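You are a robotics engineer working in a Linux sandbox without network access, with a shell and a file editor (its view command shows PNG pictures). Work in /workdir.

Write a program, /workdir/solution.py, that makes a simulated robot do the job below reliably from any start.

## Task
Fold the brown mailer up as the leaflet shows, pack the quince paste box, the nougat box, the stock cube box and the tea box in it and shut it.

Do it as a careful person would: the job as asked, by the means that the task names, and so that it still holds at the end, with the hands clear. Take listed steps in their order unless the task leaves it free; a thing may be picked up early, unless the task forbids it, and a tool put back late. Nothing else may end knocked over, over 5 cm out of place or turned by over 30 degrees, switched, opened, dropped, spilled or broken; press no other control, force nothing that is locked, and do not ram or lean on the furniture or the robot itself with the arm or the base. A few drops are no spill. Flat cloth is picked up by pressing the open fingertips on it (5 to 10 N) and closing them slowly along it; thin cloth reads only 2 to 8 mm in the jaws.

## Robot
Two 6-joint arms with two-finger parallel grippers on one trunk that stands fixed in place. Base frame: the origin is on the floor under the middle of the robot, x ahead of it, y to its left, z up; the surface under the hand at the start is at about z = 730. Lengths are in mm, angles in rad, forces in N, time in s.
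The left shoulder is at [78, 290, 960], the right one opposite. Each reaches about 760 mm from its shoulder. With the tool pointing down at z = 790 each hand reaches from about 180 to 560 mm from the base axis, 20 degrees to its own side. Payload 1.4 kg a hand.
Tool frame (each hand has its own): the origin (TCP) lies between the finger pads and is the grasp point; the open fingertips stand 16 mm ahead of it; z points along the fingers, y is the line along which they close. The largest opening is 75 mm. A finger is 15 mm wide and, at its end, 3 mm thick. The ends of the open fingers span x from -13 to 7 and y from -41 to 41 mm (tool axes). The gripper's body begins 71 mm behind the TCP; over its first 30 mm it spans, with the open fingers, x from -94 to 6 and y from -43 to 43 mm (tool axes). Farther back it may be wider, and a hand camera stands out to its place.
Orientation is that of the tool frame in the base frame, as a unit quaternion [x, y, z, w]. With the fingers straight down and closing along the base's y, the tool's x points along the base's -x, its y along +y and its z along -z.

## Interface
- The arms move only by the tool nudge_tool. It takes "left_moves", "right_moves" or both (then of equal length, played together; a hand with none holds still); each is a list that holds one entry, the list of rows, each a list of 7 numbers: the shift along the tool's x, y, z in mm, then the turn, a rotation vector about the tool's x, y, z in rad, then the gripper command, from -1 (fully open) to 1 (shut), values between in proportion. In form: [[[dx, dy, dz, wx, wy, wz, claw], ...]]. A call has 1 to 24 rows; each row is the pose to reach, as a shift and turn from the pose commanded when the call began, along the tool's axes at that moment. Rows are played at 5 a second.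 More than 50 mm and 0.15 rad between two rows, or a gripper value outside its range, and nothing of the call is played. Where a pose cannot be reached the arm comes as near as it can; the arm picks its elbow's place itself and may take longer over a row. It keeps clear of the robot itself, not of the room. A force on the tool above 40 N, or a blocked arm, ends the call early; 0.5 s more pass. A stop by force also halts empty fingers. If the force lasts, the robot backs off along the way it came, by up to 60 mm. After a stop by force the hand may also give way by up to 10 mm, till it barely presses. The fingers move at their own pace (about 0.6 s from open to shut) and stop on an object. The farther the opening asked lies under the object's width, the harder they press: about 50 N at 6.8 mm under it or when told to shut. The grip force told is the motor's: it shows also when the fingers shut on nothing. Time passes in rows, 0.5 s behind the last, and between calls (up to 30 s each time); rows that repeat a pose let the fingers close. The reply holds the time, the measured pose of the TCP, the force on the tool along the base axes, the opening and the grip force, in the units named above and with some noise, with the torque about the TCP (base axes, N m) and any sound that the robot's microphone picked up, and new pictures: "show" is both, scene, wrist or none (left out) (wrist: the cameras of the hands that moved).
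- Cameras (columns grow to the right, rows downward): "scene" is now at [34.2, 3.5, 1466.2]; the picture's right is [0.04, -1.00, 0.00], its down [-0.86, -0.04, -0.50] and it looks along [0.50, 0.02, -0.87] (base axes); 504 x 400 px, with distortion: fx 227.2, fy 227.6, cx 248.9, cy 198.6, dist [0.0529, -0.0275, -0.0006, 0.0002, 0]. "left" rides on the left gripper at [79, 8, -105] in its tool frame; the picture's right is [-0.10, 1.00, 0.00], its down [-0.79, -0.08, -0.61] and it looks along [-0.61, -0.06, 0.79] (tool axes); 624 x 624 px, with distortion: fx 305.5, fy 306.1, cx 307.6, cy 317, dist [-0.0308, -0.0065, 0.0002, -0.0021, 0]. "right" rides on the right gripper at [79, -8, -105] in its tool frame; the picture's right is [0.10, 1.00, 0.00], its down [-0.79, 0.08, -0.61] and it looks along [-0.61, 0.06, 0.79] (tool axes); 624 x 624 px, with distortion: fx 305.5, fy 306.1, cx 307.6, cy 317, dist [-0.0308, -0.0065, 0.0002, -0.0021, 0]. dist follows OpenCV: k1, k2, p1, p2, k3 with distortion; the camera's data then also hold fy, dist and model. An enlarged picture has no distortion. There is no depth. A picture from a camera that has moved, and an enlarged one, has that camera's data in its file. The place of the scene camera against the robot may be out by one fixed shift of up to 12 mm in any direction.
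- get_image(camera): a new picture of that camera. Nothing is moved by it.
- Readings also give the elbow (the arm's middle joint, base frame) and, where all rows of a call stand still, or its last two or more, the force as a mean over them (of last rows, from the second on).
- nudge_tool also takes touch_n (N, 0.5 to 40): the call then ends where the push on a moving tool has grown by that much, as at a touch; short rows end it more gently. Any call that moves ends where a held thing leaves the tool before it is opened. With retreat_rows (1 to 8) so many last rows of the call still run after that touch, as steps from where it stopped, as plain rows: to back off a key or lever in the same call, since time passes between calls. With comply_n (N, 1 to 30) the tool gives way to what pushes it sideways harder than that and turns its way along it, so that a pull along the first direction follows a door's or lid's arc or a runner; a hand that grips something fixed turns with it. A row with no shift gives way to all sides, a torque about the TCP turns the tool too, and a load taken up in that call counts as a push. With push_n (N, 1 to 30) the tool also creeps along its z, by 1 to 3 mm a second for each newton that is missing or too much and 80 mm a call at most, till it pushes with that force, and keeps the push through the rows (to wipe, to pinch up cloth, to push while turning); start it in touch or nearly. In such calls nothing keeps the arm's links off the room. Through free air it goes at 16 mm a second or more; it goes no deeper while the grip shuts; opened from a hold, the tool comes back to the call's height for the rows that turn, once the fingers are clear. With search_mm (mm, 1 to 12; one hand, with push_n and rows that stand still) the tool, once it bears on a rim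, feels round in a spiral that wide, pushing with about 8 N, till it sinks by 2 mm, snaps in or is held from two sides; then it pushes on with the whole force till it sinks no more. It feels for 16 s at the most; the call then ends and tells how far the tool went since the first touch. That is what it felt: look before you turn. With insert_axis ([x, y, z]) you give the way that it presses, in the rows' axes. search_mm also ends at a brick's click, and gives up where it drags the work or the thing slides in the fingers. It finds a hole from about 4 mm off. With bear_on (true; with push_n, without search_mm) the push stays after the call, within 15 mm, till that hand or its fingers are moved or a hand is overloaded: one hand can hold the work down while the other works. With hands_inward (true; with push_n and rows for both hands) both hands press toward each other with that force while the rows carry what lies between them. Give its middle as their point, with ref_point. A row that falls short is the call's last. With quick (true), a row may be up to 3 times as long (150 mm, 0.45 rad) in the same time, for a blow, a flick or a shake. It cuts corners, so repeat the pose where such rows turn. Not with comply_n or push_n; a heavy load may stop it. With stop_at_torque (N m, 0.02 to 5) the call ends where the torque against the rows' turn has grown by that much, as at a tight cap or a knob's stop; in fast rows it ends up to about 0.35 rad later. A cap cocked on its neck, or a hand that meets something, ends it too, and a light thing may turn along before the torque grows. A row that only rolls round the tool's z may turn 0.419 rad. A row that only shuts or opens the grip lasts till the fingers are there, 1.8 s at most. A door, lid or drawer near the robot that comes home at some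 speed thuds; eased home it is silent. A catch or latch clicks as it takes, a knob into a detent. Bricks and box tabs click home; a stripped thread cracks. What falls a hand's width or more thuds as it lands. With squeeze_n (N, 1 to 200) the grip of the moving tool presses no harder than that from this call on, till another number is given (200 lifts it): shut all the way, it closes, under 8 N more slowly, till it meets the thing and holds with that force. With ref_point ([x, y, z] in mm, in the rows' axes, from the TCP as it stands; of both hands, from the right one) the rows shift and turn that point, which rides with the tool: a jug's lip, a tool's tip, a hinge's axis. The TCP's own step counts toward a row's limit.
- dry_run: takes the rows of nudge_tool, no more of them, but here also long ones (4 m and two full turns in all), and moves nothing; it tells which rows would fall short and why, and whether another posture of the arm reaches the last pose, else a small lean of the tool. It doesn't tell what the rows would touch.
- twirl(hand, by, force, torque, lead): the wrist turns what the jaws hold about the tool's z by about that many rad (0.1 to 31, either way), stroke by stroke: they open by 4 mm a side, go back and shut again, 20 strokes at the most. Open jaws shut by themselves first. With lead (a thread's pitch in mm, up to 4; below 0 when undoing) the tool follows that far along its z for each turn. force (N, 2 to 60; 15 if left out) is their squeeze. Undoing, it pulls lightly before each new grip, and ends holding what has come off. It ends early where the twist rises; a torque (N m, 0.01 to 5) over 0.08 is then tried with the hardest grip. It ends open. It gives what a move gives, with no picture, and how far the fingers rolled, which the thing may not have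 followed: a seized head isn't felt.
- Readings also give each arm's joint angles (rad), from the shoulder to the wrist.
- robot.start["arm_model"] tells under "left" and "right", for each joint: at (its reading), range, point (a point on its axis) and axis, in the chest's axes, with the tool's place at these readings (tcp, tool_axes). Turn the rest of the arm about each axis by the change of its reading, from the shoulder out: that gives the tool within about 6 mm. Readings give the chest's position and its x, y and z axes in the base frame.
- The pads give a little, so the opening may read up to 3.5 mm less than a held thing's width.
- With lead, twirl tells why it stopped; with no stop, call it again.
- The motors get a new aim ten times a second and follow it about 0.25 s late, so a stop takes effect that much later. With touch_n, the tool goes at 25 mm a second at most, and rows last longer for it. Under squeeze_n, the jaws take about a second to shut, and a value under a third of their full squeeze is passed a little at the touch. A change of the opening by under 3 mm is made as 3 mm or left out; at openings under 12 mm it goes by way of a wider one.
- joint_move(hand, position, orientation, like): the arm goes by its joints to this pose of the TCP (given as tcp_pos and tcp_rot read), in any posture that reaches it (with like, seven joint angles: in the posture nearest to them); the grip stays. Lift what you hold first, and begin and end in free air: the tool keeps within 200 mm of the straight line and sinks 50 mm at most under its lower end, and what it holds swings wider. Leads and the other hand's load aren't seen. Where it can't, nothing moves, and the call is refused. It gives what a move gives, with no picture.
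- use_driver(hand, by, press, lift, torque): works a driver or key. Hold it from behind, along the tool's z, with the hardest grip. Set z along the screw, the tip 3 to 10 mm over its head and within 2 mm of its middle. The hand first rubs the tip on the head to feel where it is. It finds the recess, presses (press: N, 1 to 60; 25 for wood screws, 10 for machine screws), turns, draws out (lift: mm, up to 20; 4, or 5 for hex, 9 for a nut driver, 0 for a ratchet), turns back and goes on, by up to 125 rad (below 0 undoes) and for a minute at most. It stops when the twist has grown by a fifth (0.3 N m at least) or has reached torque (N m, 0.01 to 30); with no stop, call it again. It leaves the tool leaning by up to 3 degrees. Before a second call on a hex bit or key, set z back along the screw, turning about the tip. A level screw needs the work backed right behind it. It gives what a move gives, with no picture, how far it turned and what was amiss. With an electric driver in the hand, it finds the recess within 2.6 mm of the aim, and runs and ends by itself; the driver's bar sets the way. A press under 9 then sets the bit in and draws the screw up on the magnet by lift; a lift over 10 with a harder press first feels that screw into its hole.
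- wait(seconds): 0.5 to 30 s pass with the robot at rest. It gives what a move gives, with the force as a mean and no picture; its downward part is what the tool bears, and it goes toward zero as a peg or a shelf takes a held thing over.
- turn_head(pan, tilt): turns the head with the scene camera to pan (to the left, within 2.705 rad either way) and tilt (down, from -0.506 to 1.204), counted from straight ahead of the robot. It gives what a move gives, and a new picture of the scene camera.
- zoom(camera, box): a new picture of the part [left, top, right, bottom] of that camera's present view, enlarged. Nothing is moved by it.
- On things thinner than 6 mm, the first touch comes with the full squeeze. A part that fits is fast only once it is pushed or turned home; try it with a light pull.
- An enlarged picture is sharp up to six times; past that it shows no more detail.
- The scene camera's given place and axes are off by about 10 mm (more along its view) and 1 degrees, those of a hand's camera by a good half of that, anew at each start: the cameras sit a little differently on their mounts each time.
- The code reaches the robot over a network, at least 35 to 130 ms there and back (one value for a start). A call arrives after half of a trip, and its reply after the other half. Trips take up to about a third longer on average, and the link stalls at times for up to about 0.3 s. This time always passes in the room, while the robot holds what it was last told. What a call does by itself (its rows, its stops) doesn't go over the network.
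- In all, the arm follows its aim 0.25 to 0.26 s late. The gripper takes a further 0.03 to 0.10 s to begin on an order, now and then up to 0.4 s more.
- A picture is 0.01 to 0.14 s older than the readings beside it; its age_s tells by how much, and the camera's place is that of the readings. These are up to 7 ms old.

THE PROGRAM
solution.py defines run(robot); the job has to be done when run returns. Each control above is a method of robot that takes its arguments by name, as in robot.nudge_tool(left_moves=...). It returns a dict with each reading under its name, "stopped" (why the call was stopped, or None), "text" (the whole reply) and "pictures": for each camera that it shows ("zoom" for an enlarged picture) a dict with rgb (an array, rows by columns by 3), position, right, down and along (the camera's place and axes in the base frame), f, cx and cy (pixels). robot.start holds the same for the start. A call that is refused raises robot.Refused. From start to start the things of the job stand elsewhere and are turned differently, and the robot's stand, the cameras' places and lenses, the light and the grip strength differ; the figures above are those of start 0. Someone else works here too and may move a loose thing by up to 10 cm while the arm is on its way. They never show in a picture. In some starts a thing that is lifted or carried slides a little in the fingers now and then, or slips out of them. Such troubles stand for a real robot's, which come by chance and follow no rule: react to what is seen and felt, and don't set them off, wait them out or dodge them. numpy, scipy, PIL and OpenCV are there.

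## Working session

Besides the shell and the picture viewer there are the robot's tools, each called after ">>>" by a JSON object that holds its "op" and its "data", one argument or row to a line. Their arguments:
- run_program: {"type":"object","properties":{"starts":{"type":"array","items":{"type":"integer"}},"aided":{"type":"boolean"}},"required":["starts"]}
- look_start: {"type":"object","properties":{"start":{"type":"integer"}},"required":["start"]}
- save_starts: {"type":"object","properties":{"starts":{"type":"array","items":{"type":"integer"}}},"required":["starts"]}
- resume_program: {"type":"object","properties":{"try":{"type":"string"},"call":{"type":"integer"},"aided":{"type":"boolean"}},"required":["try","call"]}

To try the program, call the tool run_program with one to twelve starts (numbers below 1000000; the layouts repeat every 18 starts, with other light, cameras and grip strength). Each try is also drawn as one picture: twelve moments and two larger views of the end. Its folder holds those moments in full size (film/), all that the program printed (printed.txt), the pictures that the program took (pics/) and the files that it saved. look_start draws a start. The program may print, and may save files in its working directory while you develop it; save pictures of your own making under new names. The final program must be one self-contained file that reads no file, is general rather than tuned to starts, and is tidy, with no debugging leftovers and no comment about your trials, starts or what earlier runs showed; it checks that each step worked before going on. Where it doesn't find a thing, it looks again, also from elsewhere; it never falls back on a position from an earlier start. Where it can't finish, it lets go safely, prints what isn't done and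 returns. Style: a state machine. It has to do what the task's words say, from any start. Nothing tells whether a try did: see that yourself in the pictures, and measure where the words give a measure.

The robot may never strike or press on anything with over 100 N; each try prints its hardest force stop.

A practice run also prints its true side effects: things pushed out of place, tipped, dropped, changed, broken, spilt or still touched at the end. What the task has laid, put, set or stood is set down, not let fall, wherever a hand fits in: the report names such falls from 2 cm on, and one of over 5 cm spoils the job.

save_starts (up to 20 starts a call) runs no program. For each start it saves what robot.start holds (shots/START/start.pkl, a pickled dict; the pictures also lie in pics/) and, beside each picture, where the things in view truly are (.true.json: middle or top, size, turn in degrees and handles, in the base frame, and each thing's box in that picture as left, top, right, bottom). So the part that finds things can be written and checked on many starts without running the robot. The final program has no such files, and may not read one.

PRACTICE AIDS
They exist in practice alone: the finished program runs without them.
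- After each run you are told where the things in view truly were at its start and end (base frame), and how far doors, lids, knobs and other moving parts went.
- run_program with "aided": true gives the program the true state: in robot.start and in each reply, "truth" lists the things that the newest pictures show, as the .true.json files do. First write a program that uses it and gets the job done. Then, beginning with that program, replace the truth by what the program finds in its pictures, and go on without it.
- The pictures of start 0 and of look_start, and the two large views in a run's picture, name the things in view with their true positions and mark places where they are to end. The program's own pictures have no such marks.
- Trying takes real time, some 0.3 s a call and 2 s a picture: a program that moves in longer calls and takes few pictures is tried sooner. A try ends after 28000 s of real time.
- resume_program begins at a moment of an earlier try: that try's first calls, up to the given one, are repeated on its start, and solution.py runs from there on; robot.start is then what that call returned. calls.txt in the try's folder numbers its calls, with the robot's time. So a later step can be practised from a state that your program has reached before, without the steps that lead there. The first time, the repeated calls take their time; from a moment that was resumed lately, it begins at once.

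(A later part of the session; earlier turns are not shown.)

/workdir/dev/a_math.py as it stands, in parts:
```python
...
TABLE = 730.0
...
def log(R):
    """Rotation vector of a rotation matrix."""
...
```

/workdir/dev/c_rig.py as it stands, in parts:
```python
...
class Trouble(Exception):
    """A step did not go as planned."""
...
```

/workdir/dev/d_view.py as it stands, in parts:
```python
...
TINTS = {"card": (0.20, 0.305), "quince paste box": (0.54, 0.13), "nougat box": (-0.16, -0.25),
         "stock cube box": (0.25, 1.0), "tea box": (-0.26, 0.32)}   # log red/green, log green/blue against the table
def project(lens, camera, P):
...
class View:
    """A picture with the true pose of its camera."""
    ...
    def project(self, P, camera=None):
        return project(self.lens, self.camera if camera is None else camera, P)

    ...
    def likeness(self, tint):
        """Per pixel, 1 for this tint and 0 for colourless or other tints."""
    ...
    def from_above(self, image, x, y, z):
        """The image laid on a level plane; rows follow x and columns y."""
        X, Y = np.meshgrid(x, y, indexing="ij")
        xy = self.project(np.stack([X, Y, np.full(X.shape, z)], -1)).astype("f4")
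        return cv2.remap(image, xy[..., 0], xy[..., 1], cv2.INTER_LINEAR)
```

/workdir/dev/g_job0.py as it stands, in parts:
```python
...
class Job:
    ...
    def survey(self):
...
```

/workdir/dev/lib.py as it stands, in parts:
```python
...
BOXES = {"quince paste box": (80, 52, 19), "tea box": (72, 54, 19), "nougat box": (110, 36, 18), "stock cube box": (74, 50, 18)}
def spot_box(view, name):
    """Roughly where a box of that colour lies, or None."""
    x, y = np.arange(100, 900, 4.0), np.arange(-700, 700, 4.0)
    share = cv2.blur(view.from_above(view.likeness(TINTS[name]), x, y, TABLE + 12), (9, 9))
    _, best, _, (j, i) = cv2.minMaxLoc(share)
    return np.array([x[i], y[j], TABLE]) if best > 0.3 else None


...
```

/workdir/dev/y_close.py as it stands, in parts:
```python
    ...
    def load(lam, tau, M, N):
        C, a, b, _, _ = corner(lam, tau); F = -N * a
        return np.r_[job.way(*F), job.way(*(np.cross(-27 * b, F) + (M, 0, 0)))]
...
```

>>> {"op": "run_program", "data": {
  "starts": [18,19,20,21,22,23,24,25,26],
  "aided": true
}}

```text
start 18: the program ran to its end; ended at 4 s after 5 calls; force stops 0; side effects: none; picture: runs/072_start18/film.png
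truly, at the start (base frame, mm): brown mailer middle [421.0, 82.0, 731.0], turned -114.0 degrees; quince paste box middle [622.0, 264.0, 739.0], turned 128.0 degrees; brown mailer inside top [425.0, 80.0, 733.0], turned -114.0 degrees; nougat box middle [327.0, -226.0, 739.0], turned -121.0 degrees; stock cube box middle [480.0, 388.0, 739.0], turned 26.0 degrees; tea box middle [563.0, -261.0, 739.0], turned 83.0 degrees; brown mailer right inner wall middle [344.0, -92.0, 731.0], turned to 0.0 degrees (shut 90.0, open 0.0); brown mailer right wall top middle [357.0, -64.0, 731.0], turned to 0.0 degrees (shut 90.0, open 0.0); brown mailer right outer wall middle [370.0, -35.0, 731.0], turned to -0.0 degrees (shut 90.0, open 0.0); brown mailer right front ear middle [296.0, 6.0, 731.0], turned to -0.0 degrees (shut 90.0, open 0.0); brown mailer right back ear middle [449.0, -62.0, 731.0], turned to 0.0 degrees (shut 90.0, open 0.0); brown mailer right lid wing middle [532.0, -86.0, 731.0], turned to 0.0 degrees (shut 90.0, open 0.0); brown mailer front wall middle [343.0, 116.0, 731.0], turned to 0.0 degrees (shut 90.0, open 0.0); brown mailer back wall middle [499.0, 47.0, 731.0], turned to -0.0 degrees (shut 90.0, open 0.0); brown mailer lid middle [575.0, 13.0, 731.0], turned to -0.0 degrees (shut 90.0, open 0.0); brown mailer left front ear middle [393.0, 225.0, 731.0], turned to -0.0 degrees (shut 90.0, open 0.0)
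truly, at the end (base frame, mm): brown mailer middle [421.0, 82.0, 731.0], turned -114.0 degrees; quince paste box middle [622.0, 264.0, 739.0], turned 128.0 degrees; brown mailer inside top [425.0, 80.0, 733.0], turned -114.0 degrees; nougat box middle [327.0, -226.0, 739.0], turned -121.0 degrees; stock cube box middle [480.0, 388.0, 739.0], turned 26.0 degrees; tea box middle [563.0, -261.0, 739.0], turned 83.0 degrees; brown mailer left front ear middle [393.0, 225.0, 731.0], turned to -0.0 degrees (shut 90.0, open 0.0); brown mailer left inner wall middle [498.0, 255.0, 731.0], turned to 0.0 degrees (shut 90.0, open 0.0); brown mailer left wall top middle [485.0, 227.0, 731.0], turned to 0.0 degrees (shut 90.0, open 0.0); brown mailer left outer wall middle [472.0, 198.0, 731.0], turned to -0.0 degrees (shut 90.0, open 0.0); brown mailer front wall middle [343.0, 116.0, 731.0], turned to 0.0 degrees (shut 90.0, open 0.0); brown mailer right inner wall middle [344.0, -92.0, 731.0], turned to 0.0 degrees (shut 90.0, open 0.0)
truly, parts that move: brown mailer right inner wall turns from 90 (shut) to 0 (open) degrees: 0 at the start, 0 to 0 on the way, 0 at the end; brown mailer right wall top turns from 90 (shut) to 0 (open) degrees: 0 at the start, 0 to 0 on the way, 0 at the end; brown mailer right outer wall turns from 90 (shut) to 0 (open) degrees: -0 at the start, -0 to -0 on the way, -0 at the end; brown mailer right front ear turns from 90 (shut) to 0 (open) degrees: -0 at the start, -0 to -0 on the way, -0 at the end; brown mailer right back ear turns from 90 (shut) to 0 (open) degrees: 0 at the start, 0 to 0 on the way, 0 at the end; brown mailer right lid wing turns from 90 (shut) to 0 (open) degrees: 0 at the start, 0 to 0 on the way, 0 at the end; brown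 mailer front wall turns from 90 (shut) to 0 (open) degrees: 0 at the start, 0 to 0 on the way, 0 at the end; brown mailer back wall turns from 90 (shut) to 0 (open) degrees: -0 at the start, -0 to -0 on the way, -0 at the end
blank [425.5  85.  731.4] -113.9 0.95 1.00 true [421.0, 82.0, 731.0] -114.0

start 19: the program ran to its end; ended at 5 s after 5 calls; force stops 0; side effects: none; picture: runs/072_start19/film.png
truly, at the start (base frame, mm): brown mailer middle [349.0, -27.0, 731.0], turned -55.0 degrees; quince paste box middle [424.0, 271.0, 739.0], turned -38.0 degrees; brown mailer inside top [353.0, -25.0, 733.0], turned -55.0 degrees; nougat box middle [302.0, -347.0, 739.0], turned -103.0 degrees; stock cube box middle [315.0, 303.0, 739.0], turned 126.0 degrees; tea box middle [489.0, -282.0, 739.0], turned 179.0 degrees; brown mailer left outer wall middle [276.0, 77.0, 731.0], turned to -0.0 degrees (shut 90.0, open 0.0); brown mailer left wall top middle [257.0, 103.0, 731.0], turned to 0.0 degrees (shut 90.0, open 0.0); brown mailer left front ear middle [212.0, 22.0, 731.0], turned to -0.0 degrees (shut 90.0, open 0.0); brown mailer left inner wall middle [239.0, 128.0, 731.0], turned to 0.0 degrees (shut 90.0, open 0.0); brown mailer right front ear middle [351.0, -173.0, 731.0], turned to -0.0 degrees (shut 90.0, open 0.0); brown mailer left back ear middle [348.0, 119.0, 731.0], turned to 0.0 degrees (shut 90.0, open 0.0); brown mailer front wall middle [280.0, -76.0, 731.0], turned to 0.0 degrees (shut 90.0, open 0.0); brown mailer right outer wall middle [423.0, -130.0, 731.0], turned to -0.0 degrees (shut 90.0, open 0.0); brown mailer right wall top middle [441.0, -156.0, 731.0], turned to 0.0 degrees (shut 90.0, open 0.0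); brown mailer right inner wall middle [460.0, -182.0, 731.0], turned to 0.0 degrees (shut 90.0, open 0.0)
truly, at the end (base frame, mm): brown mailer middle [349.0, -27.0, 731.0], turned -55.0 degrees; quince paste box middle [424.0, 271.0, 739.0], turned -38.0 degrees; brown mailer inside top [353.0, -25.0, 733.0], turned -55.0 degrees; nougat box middle [302.0, -347.0, 739.0], turned -103.0 degrees; stock cube box middle [315.0, 303.0, 739.0], turned 126.0 degrees; tea box middle [489.0, -282.0, 739.0], turned 179.0 degrees; brown mailer right front ear middle [351.0, -173.0, 731.0], turned to -0.0 degrees (shut 90.0, open 0.0); brown mailer right inner wall middle [460.0, -182.0, 731.0], turned to 0.0 degrees (shut 90.0, open 0.0); brown mailer left lid wing middle [425.0, 159.0, 731.0], turned to 0.0 degrees (shut 90.0, open 0.0); brown mailer right wall top middle [441.0, -156.0, 731.0], turned to 0.0 degrees (shut 90.0, open 0.0); brown mailer left inner wall middle [239.0, 128.0, 731.0], turned to 0.0 degrees (shut 90.0, open 0.0); brown mailer left back ear middle [348.0, 119.0, 731.0], turned to 0.0 degrees (shut 90.0, open 0.0); brown mailer right outer wall middle [423.0, -130.0, 731.0], turned to -0.0 degrees (shut 90.0, open 0.0); brown mailer left wall top middle [257.0, 103.0, 731.0], turned to 0.0 degrees (shut 90.0, open 0.0)
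truly, parts that move: brown mailer left outer wall turns from 90 (shut) to 0 (open) degrees: -0 at the start, -0 to -0 on the way, -0 at the end; brown mailer left wall top turns from 90 (shut) to 0 (open) degrees: 0 at the start, 0 to 0 on the way, 0 at the end; brown mailer left front ear turns from 90 (shut) to 0 (open) degrees: -0 at the start, -0 to -0 on the way, -0 at the end; brown mailer left inner wall turns from 90 (shut) to 0 (open) degrees: 0 at the start, 0 to 0 on the way, 0 at the end; brown mailer right front ear turns from 90 (shut) to 0 (open) degrees: -0 at the start, -0 to -0 on the way, -0 at the end; brown mailer left back ear turns from 90 (shut) to 0 (open) degrees: 0 at the start, 0 to 0 on the way, 0 at the end; brown mailer front wall turns from 90 (shut) to 0 (open) degrees: 0 at the start, 0 to 0 on the way, 0 at the end; brown mailer right outer wall turns from 90 (shut) to 0 (open) degrees: -0 at the start, -0 to -0 on the way, -0 at the end
blank [349.1 -20.6 731.4] -54.1 0.91 0.93 true [349.0, -27.0, 731.0] -55.0

start 20: the program ran to its end; ended at 4 s after 5 calls; force stops 0; side effects: none; picture: runs/072_start20/film.png
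truly, at the start (base frame, mm): brown mailer middle [437.0, -49.0, 731.0], turned -47.0 degrees; quince paste box middle [552.0, 295.0, 739.0], turned 179.0 degrees; brown mailer inside top [440.0, -46.0, 733.0], turned -47.0 degrees; nougat box middle [373.0, -368.0, 739.0], turned 141.0 degrees; stock cube box middle [420.0, 352.0, 739.0], turned -148.0 degrees; tea box middle [556.0, -388.0, 739.0], turned -171.0 degrees; brown mailer front wall middle [375.0, -107.0, 731.0], turned to 0.0 degrees (shut 90.0, open 0.0); brown mailer left front ear middle [294.0, -19.0, 731.0], turned to -0.0 degrees (shut 90.0, open 0.0); brown mailer left inner wall middle [306.0, 89.0, 731.0], turned to 0.0 degrees (shut 90.0, open 0.0); brown mailer right front ear middle [458.0, -193.0, 731.0], turned to -0.0 degrees (shut 90.0, open 0.0); brown mailer left wall top middle [328.0, 67.0, 731.0], turned to 0.0 degrees (shut 90.0, open 0.0); brown mailer left outer wall middle [350.0, 43.0, 731.0], turned to -0.0 degrees (shut 90.0, open 0.0); brown mailer left back ear middle [415.0, 96.0, 731.0], turned to 0.0 degrees (shut 90.0, open 0.0); brown mailer right outer wall middle [524.0, -141.0, 731.0], turned to -0.0 degrees (shut 90.0, open 0.0); brown mailer right wall top middle [546.0, -164.0, 731.0], turned to 0.0 degrees (shut 90.0, open 0.0); brown mailer back wall middle [499.0, 10.0, 731.0], turned to -0.0 degrees (shut 90.0, open 0.0)
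truly, at the end (base frame, mm): brown mailer middle [437.0, -49.0, 731.0], turned -47.0 degrees; quince paste box middle [552.0, 295.0, 739.0], turned 179.0 degrees; brown mailer inside top [440.0, -46.0, 733.0], turned -47.0 degrees; nougat box middle [373.0, -368.0, 739.0], turned 141.0 degrees; stock cube box middle [420.0, 352.0, 739.0], turned -148.0 degrees; tea box middle [556.0, -388.0, 739.0], turned -171.0 degrees; brown mailer right front ear middle [458.0, -193.0, 731.0], turned to -0.0 degrees (shut 90.0, open 0.0); brown mailer front wall middle [375.0, -107.0, 731.0], turned to 0.0 degrees (shut 90.0, open 0.0); brown mailer left lid wing middle [486.0, 146.0, 731.0], turned to 0.0 degrees (shut 90.0, open 0.0); brown mailer left inner wall middle [306.0, 89.0, 731.0], turned to 0.0 degrees (shut 90.0, open 0.0)
truly, parts that move: brown mailer front wall turns from 90 (shut) to 0 (open) degrees: 0 at the start, 0 to 0 on the way, 0 at the end; brown mailer left front ear turns from 90 (shut) to 0 (open) degrees: -0 at the start, -0 to -0 on the way, -0 at the end; brown mailer left inner wall turns from 90 (shut) to 0 (open) degrees: 0 at the start, 0 to 0 on the way, 0 at the end; brown mailer right front ear turns from 90 (shut) to 0 (open) degrees: -0 at the start, -0 to -0 on the way, -0 at the end; brown mailer left wall top turns from 90 (shut) to 0 (open) degrees: 0 at the start, 0 to 0 on the way, 0 at the end; brown mailer left outer wall turns from 90 (shut) to 0 (open) degrees: -0 at the start, -0 to -0 on the way, -0 at the end; brown mailer left back ear turns from 90 (shut) to 0 (open) degrees: 0 at the start, 0 to 0 on the way, 0 at the end; brown mailer right outer wall turns from 90 (shut) to 0 (open) degrees: -0 at the start, -0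 to -0 on the way, -0 at the end
blank [438.  -44.8 731.4] -46.3 0.95 1.00 true [437.0, -49.0, 731.0] -47.0

start 21: the program ran to its end; ended at 4 s after 5 calls; force stops 0; side effects: none; picture: runs/072_start21/film.png
truly, at the start (base frame, mm): brown mailer middle [303.0, 139.0, 731.0], turned -120.0 degrees; quince paste box middle [483.0, 420.0, 739.0], turned 169.0 degrees; brown mailer inside top [307.0, 137.0, 733.0], turned -120.0 degrees; nougat box middle [272.0, -265.0, 739.0], turned -69.0 degrees; stock cube box middle [306.0, 436.0, 739.0], turned -131.0 degrees; tea box middle [496.0, -188.0, 739.0], turned 177.0 degrees; brown mailer left front ear middle [289.0, 284.0, 731.0], turned to -0.0 degrees (shut 90.0, open 0.0); brown mailer left outer wall middle [366.0, 249.0, 731.0], turned to -0.0 degrees (shut 90.0, open 0.0); brown mailer left wall top middle [382.0, 277.0, 731.0], turned to 0.0 degrees (shut 90.0, open 0.0); brown mailer left inner wall middle [397.0, 304.0, 731.0], turned to 0.0 degrees (shut 90.0, open 0.0); brown mailer front wall middle [229.0, 181.0, 731.0], turned to 0.0 degrees (shut 90.0, open 0.0); brown mailer left back ear middle [435.0, 202.0, 731.0], turned to 0.0 degrees (shut 90.0, open 0.0); brown mailer back wall middle [377.0, 97.0, 731.0], turned to -0.0 degrees (shut 90.0, open 0.0); brown mailer left lid wing middle [504.0, 149.0, 731.0], turned to 0.0 degrees (shut 90.0, open 0.0); brown mailer right front ear middle [171.0, 76.0, 731.0], turned to -0.0 degrees (shut 90.0, open 0.0); brown mailer right outer wall middle [240.0, 28.0, 731.0], turned to -0.0 degrees (shut 90.0, open 0.0)
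truly, at the end (base frame, mm): brown mailer middle [303.0, 139.0, 731.0], turned -120.0 degrees; quince paste box middle [483.0, 420.0, 739.0], turned 169.0 degrees; brown mailer inside top [307.0, 137.0, 733.0], turned -120.0 degrees; nougat box middle [272.0, -265.0, 739.0], turned -69.0 degrees; stock cube box middle [306.0, 436.0, 739.0], turned -131.0 degrees; tea box middle [496.0, -188.0, 739.0], turned 177.0 degrees; brown mailer left front ear middle [289.0, 284.0, 731.0], turned to -0.0 degrees (shut 90.0, open 0.0); brown mailer left inner wall middle [397.0, 304.0, 731.0], turned to 0.0 degrees (shut 90.0, open 0.0); brown mailer left wall top middle [382.0, 277.0, 731.0], turned to 0.0 degrees (shut 90.0, open 0.0); brown mailer left outer wall middle [366.0, 249.0, 731.0], turned to -0.0 degrees (shut 90.0, open 0.0); brown mailer front wall middle [229.0, 181.0, 731.0], turned to 0.0 degrees (shut 90.0, open 0.0); brown mailer left back ear middle [435.0, 202.0, 731.0], turned to 0.0 degrees (shut 90.0, open 0.0); brown mailer back wall middle [377.0, 97.0, 731.0], turned to -0.0 degrees (shut 90.0, open 0.0); brown mailer left lid wing middle [504.0, 149.0, 731.0], turned to 0.0 degrees (shut 90.0, open 0.0)
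truly, parts that move: brown mailer left front ear turns from 90 (shut) to 0 (open) degrees: -0 at the start, -0 to -0 on the way, -0 at the end; brown mailer left outer wall turns from 90 (shut) to 0 (open) degrees: -0 at the start, -0 to -0 on the way, -0 at the end; brown mailer left wall top turns from 90 (shut) to 0 (open) degrees: 0 at the start, 0 to 0 on the way, 0 at the end; brown mailer left inner wall turns from 90 (shut) to 0 (open) degrees: 0 at the start, 0 to 0 on the way, 0 at the end; brown mailer front wall turns from 90 (shut) to 0 (open) degrees: 0 at the start, 0 to 0 on the way, 0 at the end; brown mailer left back ear turns from 90 (shut) to 0 (open) degrees: 0 at the start, 0 to 0 on the way, 0 at the end; brown mailer back wall turns from 90 (shut) to 0 (open) degrees: -0 at the start, -0 to -0 on the way, -0 at the end; brown mailer left lid wing turns from 90 (shut) to 0 (open) degrees: 0 at the start, 0 to 0 on the way, 0 at the end
blank [306.1 138.3 731.4] -119.7 0.93 0.80 true [303.0, 139.0, 731.0] -120.0

start 22: the program ran to its end; ended at 4 s after 5 calls; force stops 0; side effects: none; picture: runs/072_start22/film.png
truly, at the start (base frame, mm): brown mailer middle [420.0, -18.0, 731.0], turned 135.0 degrees; quince paste box middle [510.0, 369.0, 739.0], turned 177.0 degrees; brown mailer inside top [417.0, -21.0, 733.0], turned 135.0 degrees; nougat box middle [420.0, -336.0, 739.0], turned 80.0 degrees; stock cube box middle [382.0, 404.0, 739.0], turned 110.0 degrees; tea box middle [584.0, -266.0, 739.0], turned -46.0 degrees; brown mailer lid middle [300.0, -137.0, 731.0], turned to -0.0 degrees (shut 90.0, open 0.0); brown mailer right inner wall middle [285.0, 117.0, 731.0], turned to 0.0 degrees (shut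 90.0, open 0.0); brown mailer right wall top middle [307.0, 94.0, 731.0], turned to 0.0 degrees (shut 90.0, open 0.0); brown mailer right outer wall middle [330.0, 72.0, 731.0], turned to -0.0 degrees (shut 90.0, open 0.0); brown mailer back wall middle [359.0, -78.0, 731.0], turned to -0.0 degrees (shut 90.0, open 0.0); brown mailer tuck flap middle [244.0, -193.0, 731.0], turned to -0.0 degrees (shut 90.0, open 0.0); brown mailer right front ear middle [394.0, 126.0, 731.0], turned to -0.0 degrees (shut 90.0, open 0.0); brown mailer left lid wing middle [376.0, -214.0, 731.0], turned to 0.0 degrees (shut 90.0, open 0.0); brown mailer right lid wing middle [223.0, -61.0, 731.0], turned to 0.0 degrees (shut 90.0, open 0.0); brown mailer right back ear middle [276.0, 8.0, 731.0], turned to 0.0 degrees (shut 90.0, open 0.0)
truly, at the end (base frame, mm): brown mailer middle [420.0, -18.0, 731.0], turned 135.0 degrees; quince paste box middle [510.0, 369.0, 739.0], turned 177.0 degrees; brown mailer inside top [417.0, -21.0, 733.0], turned 135.0 degrees; nougat box middle [420.0, -336.0, 739.0], turned 80.0 degrees; stock cube box middle [382.0, 404.0, 739.0], turned 110.0 degrees; tea box middle [584.0, -266.0, 739.0], turned -46.0 degrees; brown mailer left lid wing middle [376.0, -214.0, 731.0], turned to 0.0 degrees (shut 90.0, open 0.0); brown mailer tuck flap middle [244.0, -193.0, 731.0], turned to -0.0 degrees (shut 90.0, open 0.0); brown mailer lid middle [300.0, -137.0, 731.0], turned to -0.0 degrees (shut 90.0, open 0.0); brown mailer left back ear middle [445.0, -162.0, 731.0], turned to 0.0 degrees (shut 90.0, open 0.0); brown mailer right inner wall middle [285.0, 117.0, 731.0], turned to 0.0 degrees (shut 90.0, open 0.0); brown mailer right front ear middle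 [394.0, 126.0, 731.0], turned to -0.0 degrees (shut 90.0, open 0.0); brown mailer right wall top middle [307.0, 94.0, 731.0], turned to 0.0 degrees (shut 90.0, open 0.0)
truly, parts that move: brown mailer lid turns from 90 (shut) to 0 (open) degrees: -0 at the start, -0 to -0 on the way, -0 at the end; brown mailer right inner wall turns from 90 (shut) to 0 (open) degrees: 0 at the start, 0 to 0 on the way, 0 at the end; brown mailer right wall top turns from 90 (shut) to 0 (open) degrees: 0 at the start, 0 to 0 on the way, 0 at the end; brown mailer right outer wall turns from 90 (shut) to 0 (open) degrees: -0 at the start, -0 to -0 on the way, -0 at the end; brown mailer back wall turns from 90 (shut) to 0 (open) degrees: -0 at the start, -0 to -0 on the way, -0 at the end; brown mailer tuck flap turns from 90 (shut) to 0 (open) degrees: -0 at the start, -0 to -0 on the way, -0 at the end; brown mailer right front ear turns from 90 (shut) to 0 (open) degrees: -0 at the start, -0 to -0 on the way, -0 at the end; brown mailer left lid wing turns from 90 (shut) to 0 (open) degrees: 0 at the start, 0 to 0 on the way, 0 at the end
blank [412.2 -28.8 731.4] 135.4 0.93 0.97 true [420.0, -18.0, 731.0] 135.0

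start 23: the program ran to its end; ended at 4 s after 5 calls; force stops 0; side effects: none; picture: runs/072_start23/film.png
truly, at the start (base frame, mm): brown mailer middle [449.0, 87.0, 731.0], turned -104.0 degrees; quince paste box middle [547.0, 339.0, 739.0], turned -42.0 degrees; brown mailer inside top [452.0, 86.0, 733.0], turned -104.0 degrees; nougat box middle [398.0, -339.0, 739.0], turned -148.0 degrees; stock cube box middle [327.0, 262.0, 739.0], turned -69.0 degrees; tea box middle [538.0, -157.0, 739.0], turned -119.0 degrees; brown mailer right inner wall middle [403.0, -98.0, 731.0], turned to 0.0 degrees (shut 90.0, open 0.0); brown mailer right front ear middle [338.0, -10.0, 731.0], turned to -0.0 degrees (shut 90.0, open 0.0); brown mailer right wall top middle [410.0, -68.0, 731.0], turned to 0.0 degrees (shut 90.0, open 0.0); brown mailer right outer wall middle [418.0, -37.0, 731.0], turned to -0.0 degrees (shut 90.0, open 0.0); brown mailer left front ear middle [396.0, 223.0, 731.0], turned to -0.0 degrees (shut 90.0, open 0.0); brown mailer front wall middle [366.0, 107.0, 731.0], turned to 0.0 degrees (shut 90.0, open 0.0); brown mailer right back ear middle [501.0, -50.0, 731.0], turned to 0.0 degrees (shut 90.0, open 0.0); brown mailer left outer wall middle [479.0, 210.0, 731.0], turned to -0.0 degrees (shut 90.0, open 0.0); brown mailer left wall top middle [487.0, 241.0, 731.0], turned to 0.0 degrees (shut 90.0, open 0.0); brown mailer left inner wall middle [494.0, 271.0, 731.0], turned to 0.0 degrees (shut 90.0, open 0.0)
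truly, at the end (base frame, mm): brown mailer middle [449.0, 87.0, 731.0], turned -104.0 degrees; quince paste box middle [547.0, 339.0, 739.0], turned -42.0 degrees; brown mailer inside top [452.0, 86.0, 733.0], turned -104.0 degrees; nougat box middle [398.0, -339.0, 739.0], turned -148.0 degrees; stock cube box middle [327.0, 262.0, 739.0], turned -69.0 degrees; tea box middle [538.0, -157.0, 739.0], turned -119.0 degrees; brown mailer left front ear middle [396.0, 223.0, 731.0], turned to -0.0 degrees (shut 90.0, open 0.0); brown mailer left inner wall middle [494.0, 271.0, 731.0], turned to 0.0 degrees (shut 90.0, open 0.0); brown mailer left wall top middle [487.0, 241.0, 731.0], turned to 0.0 degrees (shut 90.0, open 0.0); brown mailer left outer wall middle [479.0, 210.0, 731.0], turned to -0.0 degrees (shut 90.0, open 0.0); brown mailer front wall middle [366.0, 107.0, 731.0], turned to 0.0 degrees (shut 90.0, open 0.0); brown mailer right inner wall middle [403.0, -98.0, 731.0], turned to 0.0 degrees (shut 90.0, open 0.0)
truly, parts that move: brown mailer right inner wall turns from 90 (shut) to 0 (open) degrees: 0 at the start, 0 to 0 on the way, 0 at the end; brown mailer right front ear turns from 90 (shut) to 0 (open) degrees: -0 at the start, -0 to -0 on the way, -0 at the end; brown mailer right wall top turns from 90 (shut) to 0 (open) degrees: 0 at the start, 0 to 0 on the way, 0 at the end; brown mailer right outer wall turns from 90 (shut) to 0 (open) degrees: -0 at the start, -0 to -0 on the way, -0 at the end; brown mailer left front ear turns from 90 (shut) to 0 (open) degrees: -0 at the start, -0 to -0 on the way, -0 at the end; brown mailer front wall turns from 90 (shut) to 0 (open) degrees: 0 at the start, 0 to 0 on the way, 0 at the end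; brown mailer right back ear turns from 90 (shut) to 0 (open) degrees: 0 at the start, 0 to 0 on the way, 0 at the end; brown mailer left outer wall turns from 90 (shut) to 0 (open) degrees: -0 at the start, -0 to -0 on the way, -0 at the end
blank [456.4  86.5 731.4] -104.2 0.97 1.00 true [449.0, 87.0, 731.0] -104.0

start 24: the program ran to its end; ended at 4 s after 5 calls; force stops 0; side effects: none; picture: runs/072_start24/film.png
truly, at the start (base frame, mm): brown mailer middle [396.0, -54.0, 731.0], turned -60.0 degrees; quince paste box middle [379.0, 304.0, 739.0], turned 24.0 degrees; brown mailer inside top [399.0, -52.0, 733.0], turned -60.0 degrees; nougat box middle [272.0, -411.0, 739.0], turned -127.0 degrees; stock cube box middle [447.0, 176.0, 739.0], turned 44.0 degrees; tea box middle [555.0, -279.0, 739.0], turned -140.0 degrees; brown mailer left back ear middle [409.0, 91.0, 731.0], turned to 0.0 degrees (shut 90.0, open 0.0); brown mailer left inner wall middle [302.0, 111.0, 731.0], turned to 0.0 degrees (shut 90.0, open 0.0); brown mailer left wall top middle [317.0, 84.0, 731.0], turned to 0.0 degrees (shut 90.0, open 0.0); brown mailer left outer wall middle [333.0, 56.0, 731.0], turned to -0.0 degrees (shut 90.0, open 0.0); brown mailer left lid wing middle [490.0, 124.0, 731.0], turned to 0.0 degrees (shut 90.0, open 0.0); brown mailer left front ear middle [264.0, 8.0, 731.0], turned to -0.0 degrees (shut 90.0, open 0.0); brown mailer back wall middle [470.0, -12.0, 731.0], turned to -0.0 degrees (shut 90.0, open 0.0); brown mailer lid middle [542.0, 30.0, 731.0], turned to -0.0 degrees (shut 90.0, open 0.0); brown mailer front wall middle [322.0, -96.0, 731.0], turned to 0.0 degrees (shut 90.0, open 0.0); brown mailer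 right front ear middle [383.0, -200.0, 731.0], turned to -0.0 degrees (shut 90.0, open 0.0)
truly, at the end (base frame, mm): brown mailer middle [396.0, -54.0, 731.0], turned -60.0 degrees; quince paste box middle [379.0, 304.0, 739.0], turned 24.0 degrees; brown mailer inside top [399.0, -52.0, 733.0], turned -60.0 degrees; nougat box middle [272.0, -411.0, 739.0], turned -127.0 degrees; stock cube box middle [447.0, 176.0, 739.0], turned 44.0 degrees; tea box middle [555.0, -279.0, 739.0], turned -140.0 degrees; brown mailer right front ear middle [383.0, -200.0, 731.0], turned to -0.0 degrees (shut 90.0, open 0.0); brown mailer right inner wall middle [490.0, -219.0, 731.0], turned to 0.0 degrees (shut 90.0, open 0.0); brown mailer right wall top middle [475.0, -192.0, 731.0], turned to 0.0 degrees (shut 90.0, open 0.0); brown mailer right outer wall middle [459.0, -164.0, 731.0], turned to -0.0 degrees (shut 90.0, open 0.0); brown mailer left inner wall middle [302.0, 111.0, 731.0], turned to 0.0 degrees (shut 90.0, open 0.0); brown mailer front wall middle [322.0, -96.0, 731.0], turned to 0.0 degrees (shut 90.0, open 0.0)
truly, parts that move: brown mailer left back ear turns from 90 (shut) to 0 (open) degrees: 0 at the start, 0 to 0 on the way, 0 at the end; brown mailer left inner wall turns from 90 (shut) to 0 (open) degrees: 0 at the start, 0 to 0 on the way, 0 at the end; brown mailer left wall top turns from 90 (shut) to 0 (open) degrees: 0 at the start, 0 to 0 on the way, 0 at the end; brown mailer left outer wall turns from 90 (shut) to 0 (open) degrees: -0 at the start, -0 to -0 on the way, -0 at the end; brown mailer left lid wing turns from 90 (shut) to 0 (open) degrees: 0 at the start, 0 to 0 on the way, 0 at the end; brown mailer left front ear turns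 from 90 (shut) to 0 (open) degrees: -0 at the start, -0 to -0 on the way, -0 at the end; brown mailer back wall turns from 90 (shut) to 0 (open) degrees: -0 at the start, -0 to -0 on the way, -0 at the end; brown mailer lid turns from 90 (shut) to 0 (open) degrees: -0 at the start, -0 to -0 on the way, -0 at the end
blank [393.8 -51.6 731.4] -59.7 0.96 0.96 true [396.0, -54.0, 731.0] -60.0

start 25: the program ran to its end; ended at 4 s after 5 calls; force stops 0; side effects: none; picture: runs/072_start25/film.png
truly, at the start (base frame, mm): brown mailer middle [301.0, 64.0, 731.0], turned -81.0 degrees; quince paste box middle [429.0, 278.0, 739.0], turned 59.0 degrees; brown mailer inside top [305.0, 64.0, 733.0], turned -81.0 degrees; nougat box middle [249.0, -258.0, 739.0], turned -63.0 degrees; stock cube box middle [259.0, 338.0, 739.0], turned -106.0 degrees; tea box middle [422.0, -253.0, 739.0], turned -63.0 degrees; brown mailer right inner wall middle [331.0, -124.0, 731.0], turned to 0.0 degrees (shut 90.0, open 0.0); brown mailer right wall top middle [326.0, -93.0, 731.0], turned to 0.0 degrees (shut 90.0, open 0.0); brown mailer right outer wall middle [321.0, -62.0, 731.0], turned to -0.0 degrees (shut 90.0, open 0.0); brown mailer left outer wall middle [281.0, 189.0, 731.0], turned to -0.0 degrees (shut 90.0, open 0.0); brown mailer right front ear middle [238.0, -68.0, 731.0], turned to -0.0 degrees (shut 90.0, open 0.0); brown mailer left wall top middle [276.0, 221.0, 731.0], turned to 0.0 degrees (shut 90.0, open 0.0); brown mailer left back ear middle [365.0, 195.0, 731.0], turned to 0.0 degrees (shut 90.0, open 0.0); brown mailer right back ear middle [403.0, -41.0, 731.0], turned to 0.0 degrees (shut 90.0, open 0.0); brown mailer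 left inner wall middle [271.0, 252.0, 731.0], turned to 0.0 degrees (shut 90.0, open 0.0); brown mailer left front ear middle [200.0, 169.0, 731.0], turned to -0.0 degrees (shut 90.0, open 0.0)
truly, at the end (base frame, mm): brown mailer middle [301.0, 64.0, 731.0], turned -81.0 degrees; quince paste box middle [429.0, 278.0, 739.0], turned 59.0 degrees; brown mailer inside top [305.0, 64.0, 733.0], turned -81.0 degrees; nougat box middle [249.0, -258.0, 739.0], turned -63.0 degrees; stock cube box middle [259.0, 338.0, 739.0], turned -106.0 degrees; tea box middle [422.0, -253.0, 739.0], turned -63.0 degrees; brown mailer left inner wall middle [271.0, 252.0, 731.0], turned to 0.0 degrees (shut 90.0, open 0.0); brown mailer left wall top middle [276.0, 221.0, 731.0], turned to 0.0 degrees (shut 90.0, open 0.0); brown mailer left outer wall middle [281.0, 189.0, 731.0], turned to -0.0 degrees (shut 90.0, open 0.0); brown mailer left back ear middle [365.0, 195.0, 731.0], turned to 0.0 degrees (shut 90.0, open 0.0); brown mailer left front ear middle [200.0, 169.0, 731.0], turned to -0.0 degrees (shut 90.0, open 0.0); brown mailer left lid wing middle [451.0, 197.0, 731.0], turned to 0.0 degrees (shut 90.0, open 0.0); brown mailer right inner wall middle [331.0, -124.0, 731.0], turned to 0.0 degrees (shut 90.0, open 0.0); brown mailer right wall top middle [326.0, -93.0, 731.0], turned to 0.0 degrees (shut 90.0, open 0.0)
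truly, parts that move: brown mailer right inner wall turns from 90 (shut) to 0 (open) degrees: 0 at the start, 0 to 0 on the way, 0 at the end; brown mailer right wall top turns from 90 (shut) to 0 (open) degrees: 0 at the start, 0 to 0 on the way, 0 at the end; brown mailer right outer wall turns from 90 (shut) to 0 (open) degrees: -0 at the start, -0 to -0 on the way, -0 at the end; brown mailer left outer wall turns from 90 (shut) to 0 (open) degrees: -0 at the start, -0 to -0 on the way, -0 at the end; brown mailer right front ear turns from 90 (shut) to 0 (open) degrees: -0 at the start, -0 to -0 on the way, -0 at the end; brown mailer left wall top turns from 90 (shut) to 0 (open) degrees: 0 at the start, 0 to 0 on the way, 0 at the end; brown mailer left back ear turns from 90 (shut) to 0 (open) degrees: 0 at the start, 0 to 0 on the way, 0 at the end; brown mailer right back ear turns from 90 (shut) to 0 (open) degrees: 0 at the start, 0 to 0 on the way, 0 at the end
blank [315.6  60.5 731.4] -81.8 0.93 0.85 true [301.0, 64.0, 731.0] -81.0

start 26: the program ran to its end; ended at 4 s after 5 calls; force stops 0; side effects: none; picture: runs/072_start26/film.png
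truly, at the start (base frame, mm): brown mailer middle [343.0, 15.0, 731.0], turned 160.0 degrees; quince paste box middle [537.0, 213.0, 739.0], turned 7.0 degrees; brown mailer inside top [341.0, 11.0, 733.0], turned 160.0 degrees; nougat box middle [352.0, -368.0, 739.0], turned 57.0 degrees; stock cube box middle [283.0, 264.0, 739.0], turned 3.0 degrees; tea box middle [529.0, -375.0, 739.0], turned -95.0 degrees; brown mailer right front ear middle [259.0, 134.0, 731.0], turned to -0.0 degrees (shut 90.0, open 0.0); brown mailer front wall middle [372.0, 94.0, 731.0], turned to 0.0 degrees (shut 90.0, open 0.0); brown mailer right outer wall middle [223.0, 58.0, 731.0], turned to -0.0 degrees (shut 90.0, open 0.0); brown mailer right wall top middle [194.0, 69.0, 731.0], turned to -0.0 degrees (shut 90.0, open 0.0); brown mailer right inner wall middle [164.0, 80.0, 731.0], turned to -0.0 degrees (shut 90.0, open 0.0); brown mailer lid middle [285.0, -144.0, 731.0], turned to -0.0 degrees (shut 90.0, open 0.0); brown mailer tuck flap middle [257.0, -218.0, 731.0], turned to -0.0 degrees (shut 90.0, open 0.0); brown mailer right back ear middle [201.0, -23.0, 731.0], turned to 0.0 degrees (shut 90.0, open 0.0); brown mailer left lid wing middle [386.0, -182.0, 731.0], turned to 0.0 degrees (shut 90.0, open 0.0); brown mailer left front ear middle [484.0, 52.0, 731.0], turned to -0.0 degrees (shut 90.0, open 0.0)
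truly, at the end (base frame, mm): brown mailer middle [343.0, 15.0, 731.0], turned 160.0 degrees; quince paste box middle [537.0, 213.0, 739.0], turned 7.0 degrees; brown mailer inside top [341.0, 11.0, 733.0], turned 160.0 degrees; nougat box middle [352.0, -368.0, 739.0], turned 57.0 degrees; stock cube box middle [283.0, 264.0, 739.0], turned 3.0 degrees; tea box middle [529.0, -375.0, 739.0], turned -95.0 degrees; brown mailer tuck flap middle [257.0, -218.0, 731.0], turned to -0.0 degrees (shut 90.0, open 0.0); brown mailer left lid wing middle [386.0, -182.0, 731.0], turned to 0.0 degrees (shut 90.0, open 0.0); brown mailer lid middle [285.0, -144.0, 731.0], turned to -0.0 degrees (shut 90.0, open 0.0); brown mailer right front ear middle [259.0, 134.0, 731.0], turned to -0.0 degrees (shut 90.0, open 0.0); brown mailer right lid wing middle [183.0, -107.0, 731.0], turned to 0.0 degrees (shut 90.0, open 0.0); brown mailer front wall middle [372.0, 94.0, 731.0], turned to 0.0 degrees (shut 90.0, open 0.0)
truly, parts that move: brown mailer right front ear turns from 90 (shut) to 0 (open) degrees: -0 at the start, -0 to -0 on the way, -0 at the end; brown mailer front wall turns from 90 (shut) to 0 (open) degrees: 0 at the start, 0 to 0 on the way, 0 at the end; brown mailer right outer wall turns from 90 (shut) to 0 (open) degrees: -0 at the start, -0 to -0 on the way, -0 at the end; brown mailer right wall top turns from 90 (shut) to 0 (open) degrees: -0 at the start, -0 to -0 on the way, -0 at the end; brown mailer right inner wall turns from 90 (shut) to 0 (open) degrees: -0 at the start, -0 to -0 on the way, -0 at the end; brown mailer lid turns from 90 (shut) to 0 (open) degrees: -0 at the start, -0 to -0 on the way, -0 at the end; brown mailer tuck flap turns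 from 90 (shut) to 0 (open) degrees: -0 at the start, -0 to -0 on the way, -0 at the end; brown mailer right back ear turns from 90 (shut) to 0 (open) degrees: 0 at the start, 0 to 0 on the way, 0 at the end
blank [350.5   8.8 731.4] 159.5 0.90 0.70 true [343.0, 15.0, 731.0] 160.0
```

```bash
cd /workdir/dev; cat a_math.py b_arm.py c_rig.py d_view.py e_blank.py e_room.py f_cal.py f_boxes.py > lib.py; cat > v1.py <<'EOF'
from lib import *
import pickle, glob
from PIL import Image
S = []
for f in sorted(glob.glob('/workdir/runs/072_*/survey.pkl')):
    d = pickle.load(open(f, 'rb')); rgb, lens = d['wide']
    S.append(rgb)
Image.fromarray(np.vstack([np.hstack(S[i:i+3]) for i in (0, 3, 6)])).save('/tmp/m.png'); print(S[0].shape)
EOF
python3 v1.py
```

```text
(396, 504, 3)
```

View /tmp/m.png

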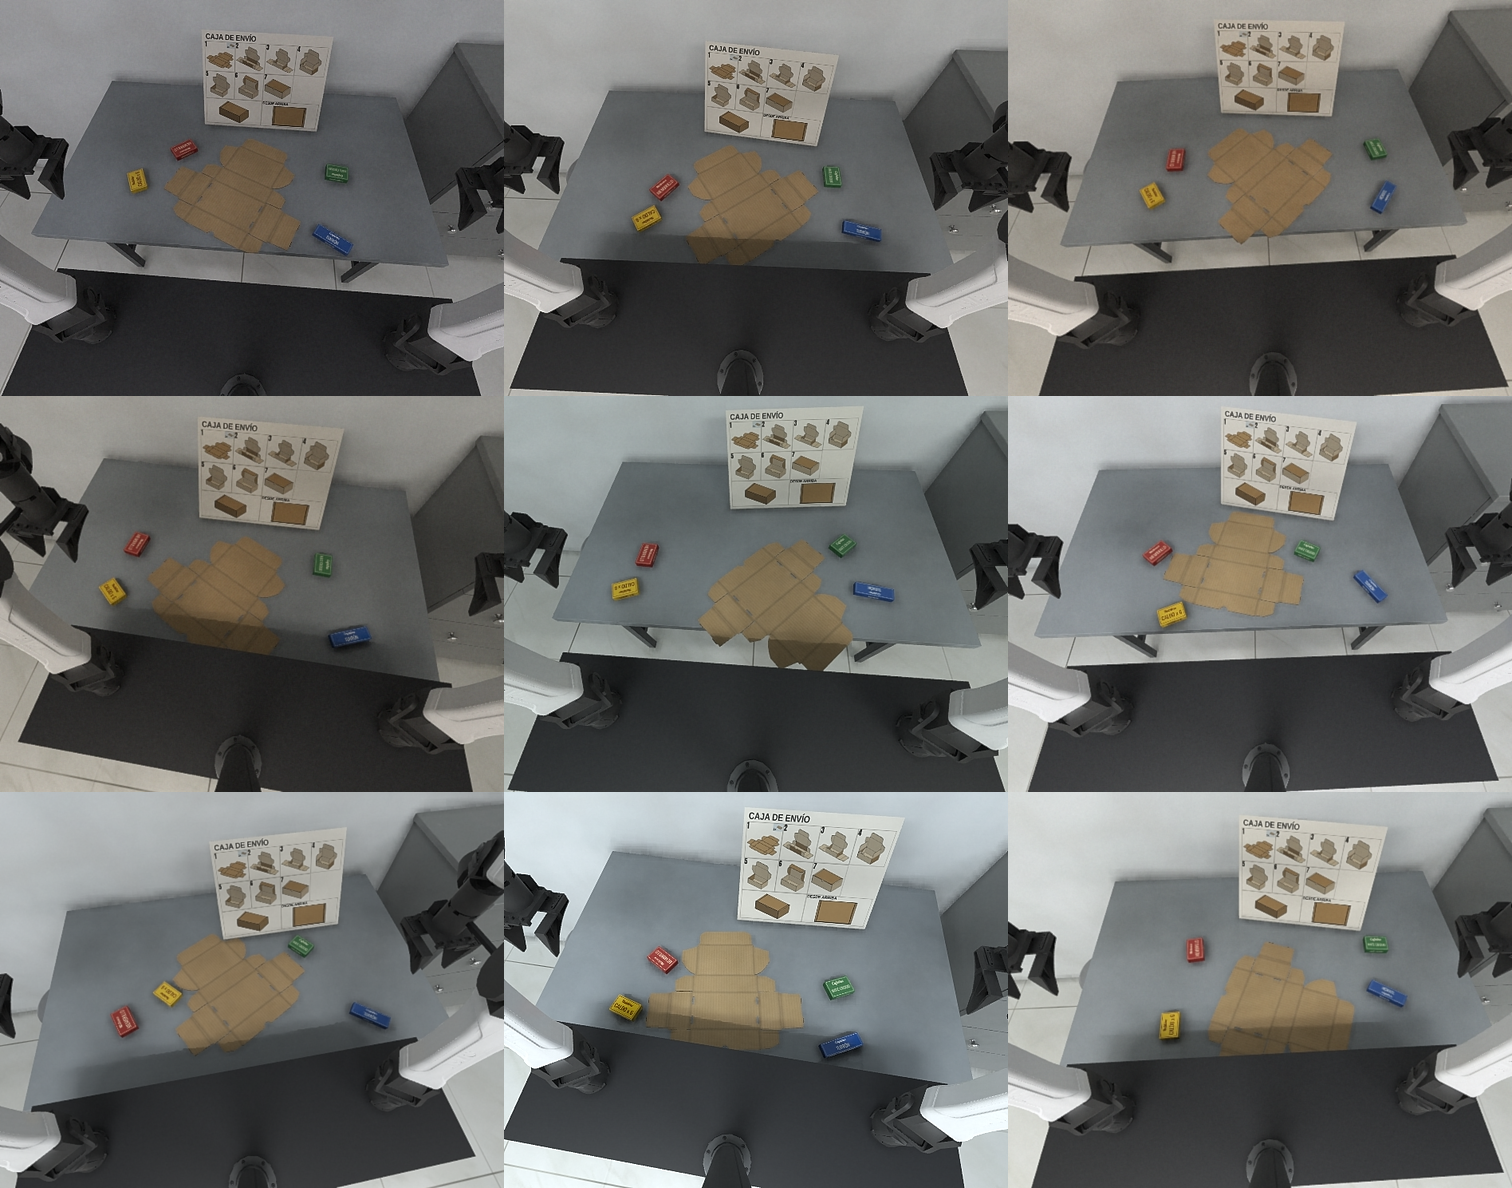

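```bash
cd /workdir/dev; cat > g_table.py <<'EOF'


# ---------------------------------------------------------------- the table

class Table:
    """The table's top as far as it shows, and the foot of the leaflet that stands on it."""

    def __init__(self, view, spots):
        x, y = np.arange(120, 1000, 4.0), np.arange(-760, 760, 4.0)
        light = cv2.GaussianBlur(np.log(view.from_above(view.grey, x, y, TABLE) + 10), (0, 0), 1)
        slope = np.hypot(*np.gradient(light))
        plain = (slope < 0.02) & (view.from_above(view.likeness(TINTS["card"]), x, y, TABLE) < 0.3)
        labels = cv2.connectedComponents(cv2.erode(plain.astype("u1"), np.ones((5, 5))), connectivity=4)[1]
        X, Y = np.meshgrid(x, y, indexing="ij")
        top = np.zeros(X.shape, bool)
        for spot in spots:
            around = labels[(np.hypot(X - spot[0], Y - spot[1]) < 90) & (labels > 0)]
            if len(around):
                top |= labels == np.bincount(around).argmax()
        if top.sum() < 6000:
            raise Trouble("the table top is not found")
        top = cv2.dilate(top.astype("u1"), np.ones((7, 7))) > 0
        self.outline = cv2.convexHull(np.c_[X[top], Y[top]].astype("f4"))
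        bright = (light > np.median(light[top]) + 0.25) & (view.from_above(view.likeness(TINTS["card"]), x, y, TABLE) < 0.6)
        bright &= ~top & (X > 450)
        for spot in spots:
            bright &= np.hypot(X - spot[0], Y - spot[1]) > 62
        bright = cv2.morphologyEx(bright.astype("u1"), cv2.MORPH_OPEN, np.ones((1, 7))) > 0
        foot = np.c_[x[bright.argmax(0)], y][bright.any(0)]
        self.leaflet = np.array([p for p in foot if self.within(p) > 40]).reshape(-1, 2)

    def within(self, point):
        """How far the point lies inside the table's edge."""
        return cv2.pointPolygonTest(self.outline, (float(point[0]), float(point[1])), True)
EOF
cat a_math.py b_arm.py c_rig.py d_view.py e_blank.py e_room.py f_cal.py f_boxes.py g_table.py > lib.py; cat > v1.py <<'EOF'
from lib import *
import pickle, glob
from PIL import Image
S = []
for f in sorted(glob.glob('/workdir/runs/072_*/survey.pkl')):
    d = pickle.load(open(f, 'rb')); rgb, lens = d['wide']
    v = View(dict(lens, rgb=rgb), d['eye'], d['balls'])
    spots = [spot_box(v, n) for n in BOXES]
    t = Table(v, spots); im = rgb.copy()
    P = t.outline[:, 0]; cv2.polylines(im, [v.project(np.c_[P, np.full(len(P), TABLE)]).round().astype('i4')], True, (255, 255, 0), 1)
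    for p in t.leaflet: cv2.circle(im, tuple(v.project(np.r_[p, TABLE]).round().astype(int).tolist()), 1, (255, 0, 0), -1)
    front = [next((x for x in range(100, 500, 5) if t.within((x, y)) > 0), None) for y in (430, 0, -430)]
    side = [next((y for y in range(400, 900, 5) if t.within((400, s * y)) < 0), None) for s in (1, -1)]
    print(f[-18:-11], 'front', front, 'sides', side, 'leaflet', t.leaflet.min(0), t.leaflet.max(0), np.median(t.leaflet[:, 0]))
    S.append(im[:300])
Image.fromarray(np.vstack([np.hstack(S[i:i+3]) for i in (0, 3, 6)])).save('/tmp/m.png'); print(S[0].shape)
EOF
python3 v1.py
```

```text
start18 front [285, 285, 285] sides [645, 720] leaflet [ 772. -232.] [932. 248.] 772.0
start19 front [125, 130, 140] sides [670, 755] leaflet [ 536. -296.] [840. 608.] 660.0
start20 front [280, 280, 285] sides [605, 765] leaflet [ 736. -316.] [936. 172.] 760.0
start21 front [140, 170, 200] sides [745, 680] leaflet [ 644. -208.] [832. 288.] 648.0
start22 front [265, 270, 275] sides [585, 710] leaflet [ 736. -352.] [944. 136.] 760.0
start23 front [285, 285, 285] sides [645, 765] leaflet [ 696. -360.] [948. 144.] 752.0
start24 front [185, 160, 135] sides [550, 760] leaflet [ 644. -520.] [848. -16.] 644.0
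start25 front [220, 215, 210] sides [595, 730] leaflet [ 652. -408.] [848.  84.] 668.0
start26 front [215, 210, 205] sides [540, 760] leaflet [ 612. -452.] [844.  64.] 652.0
(300, 504, 3)
```

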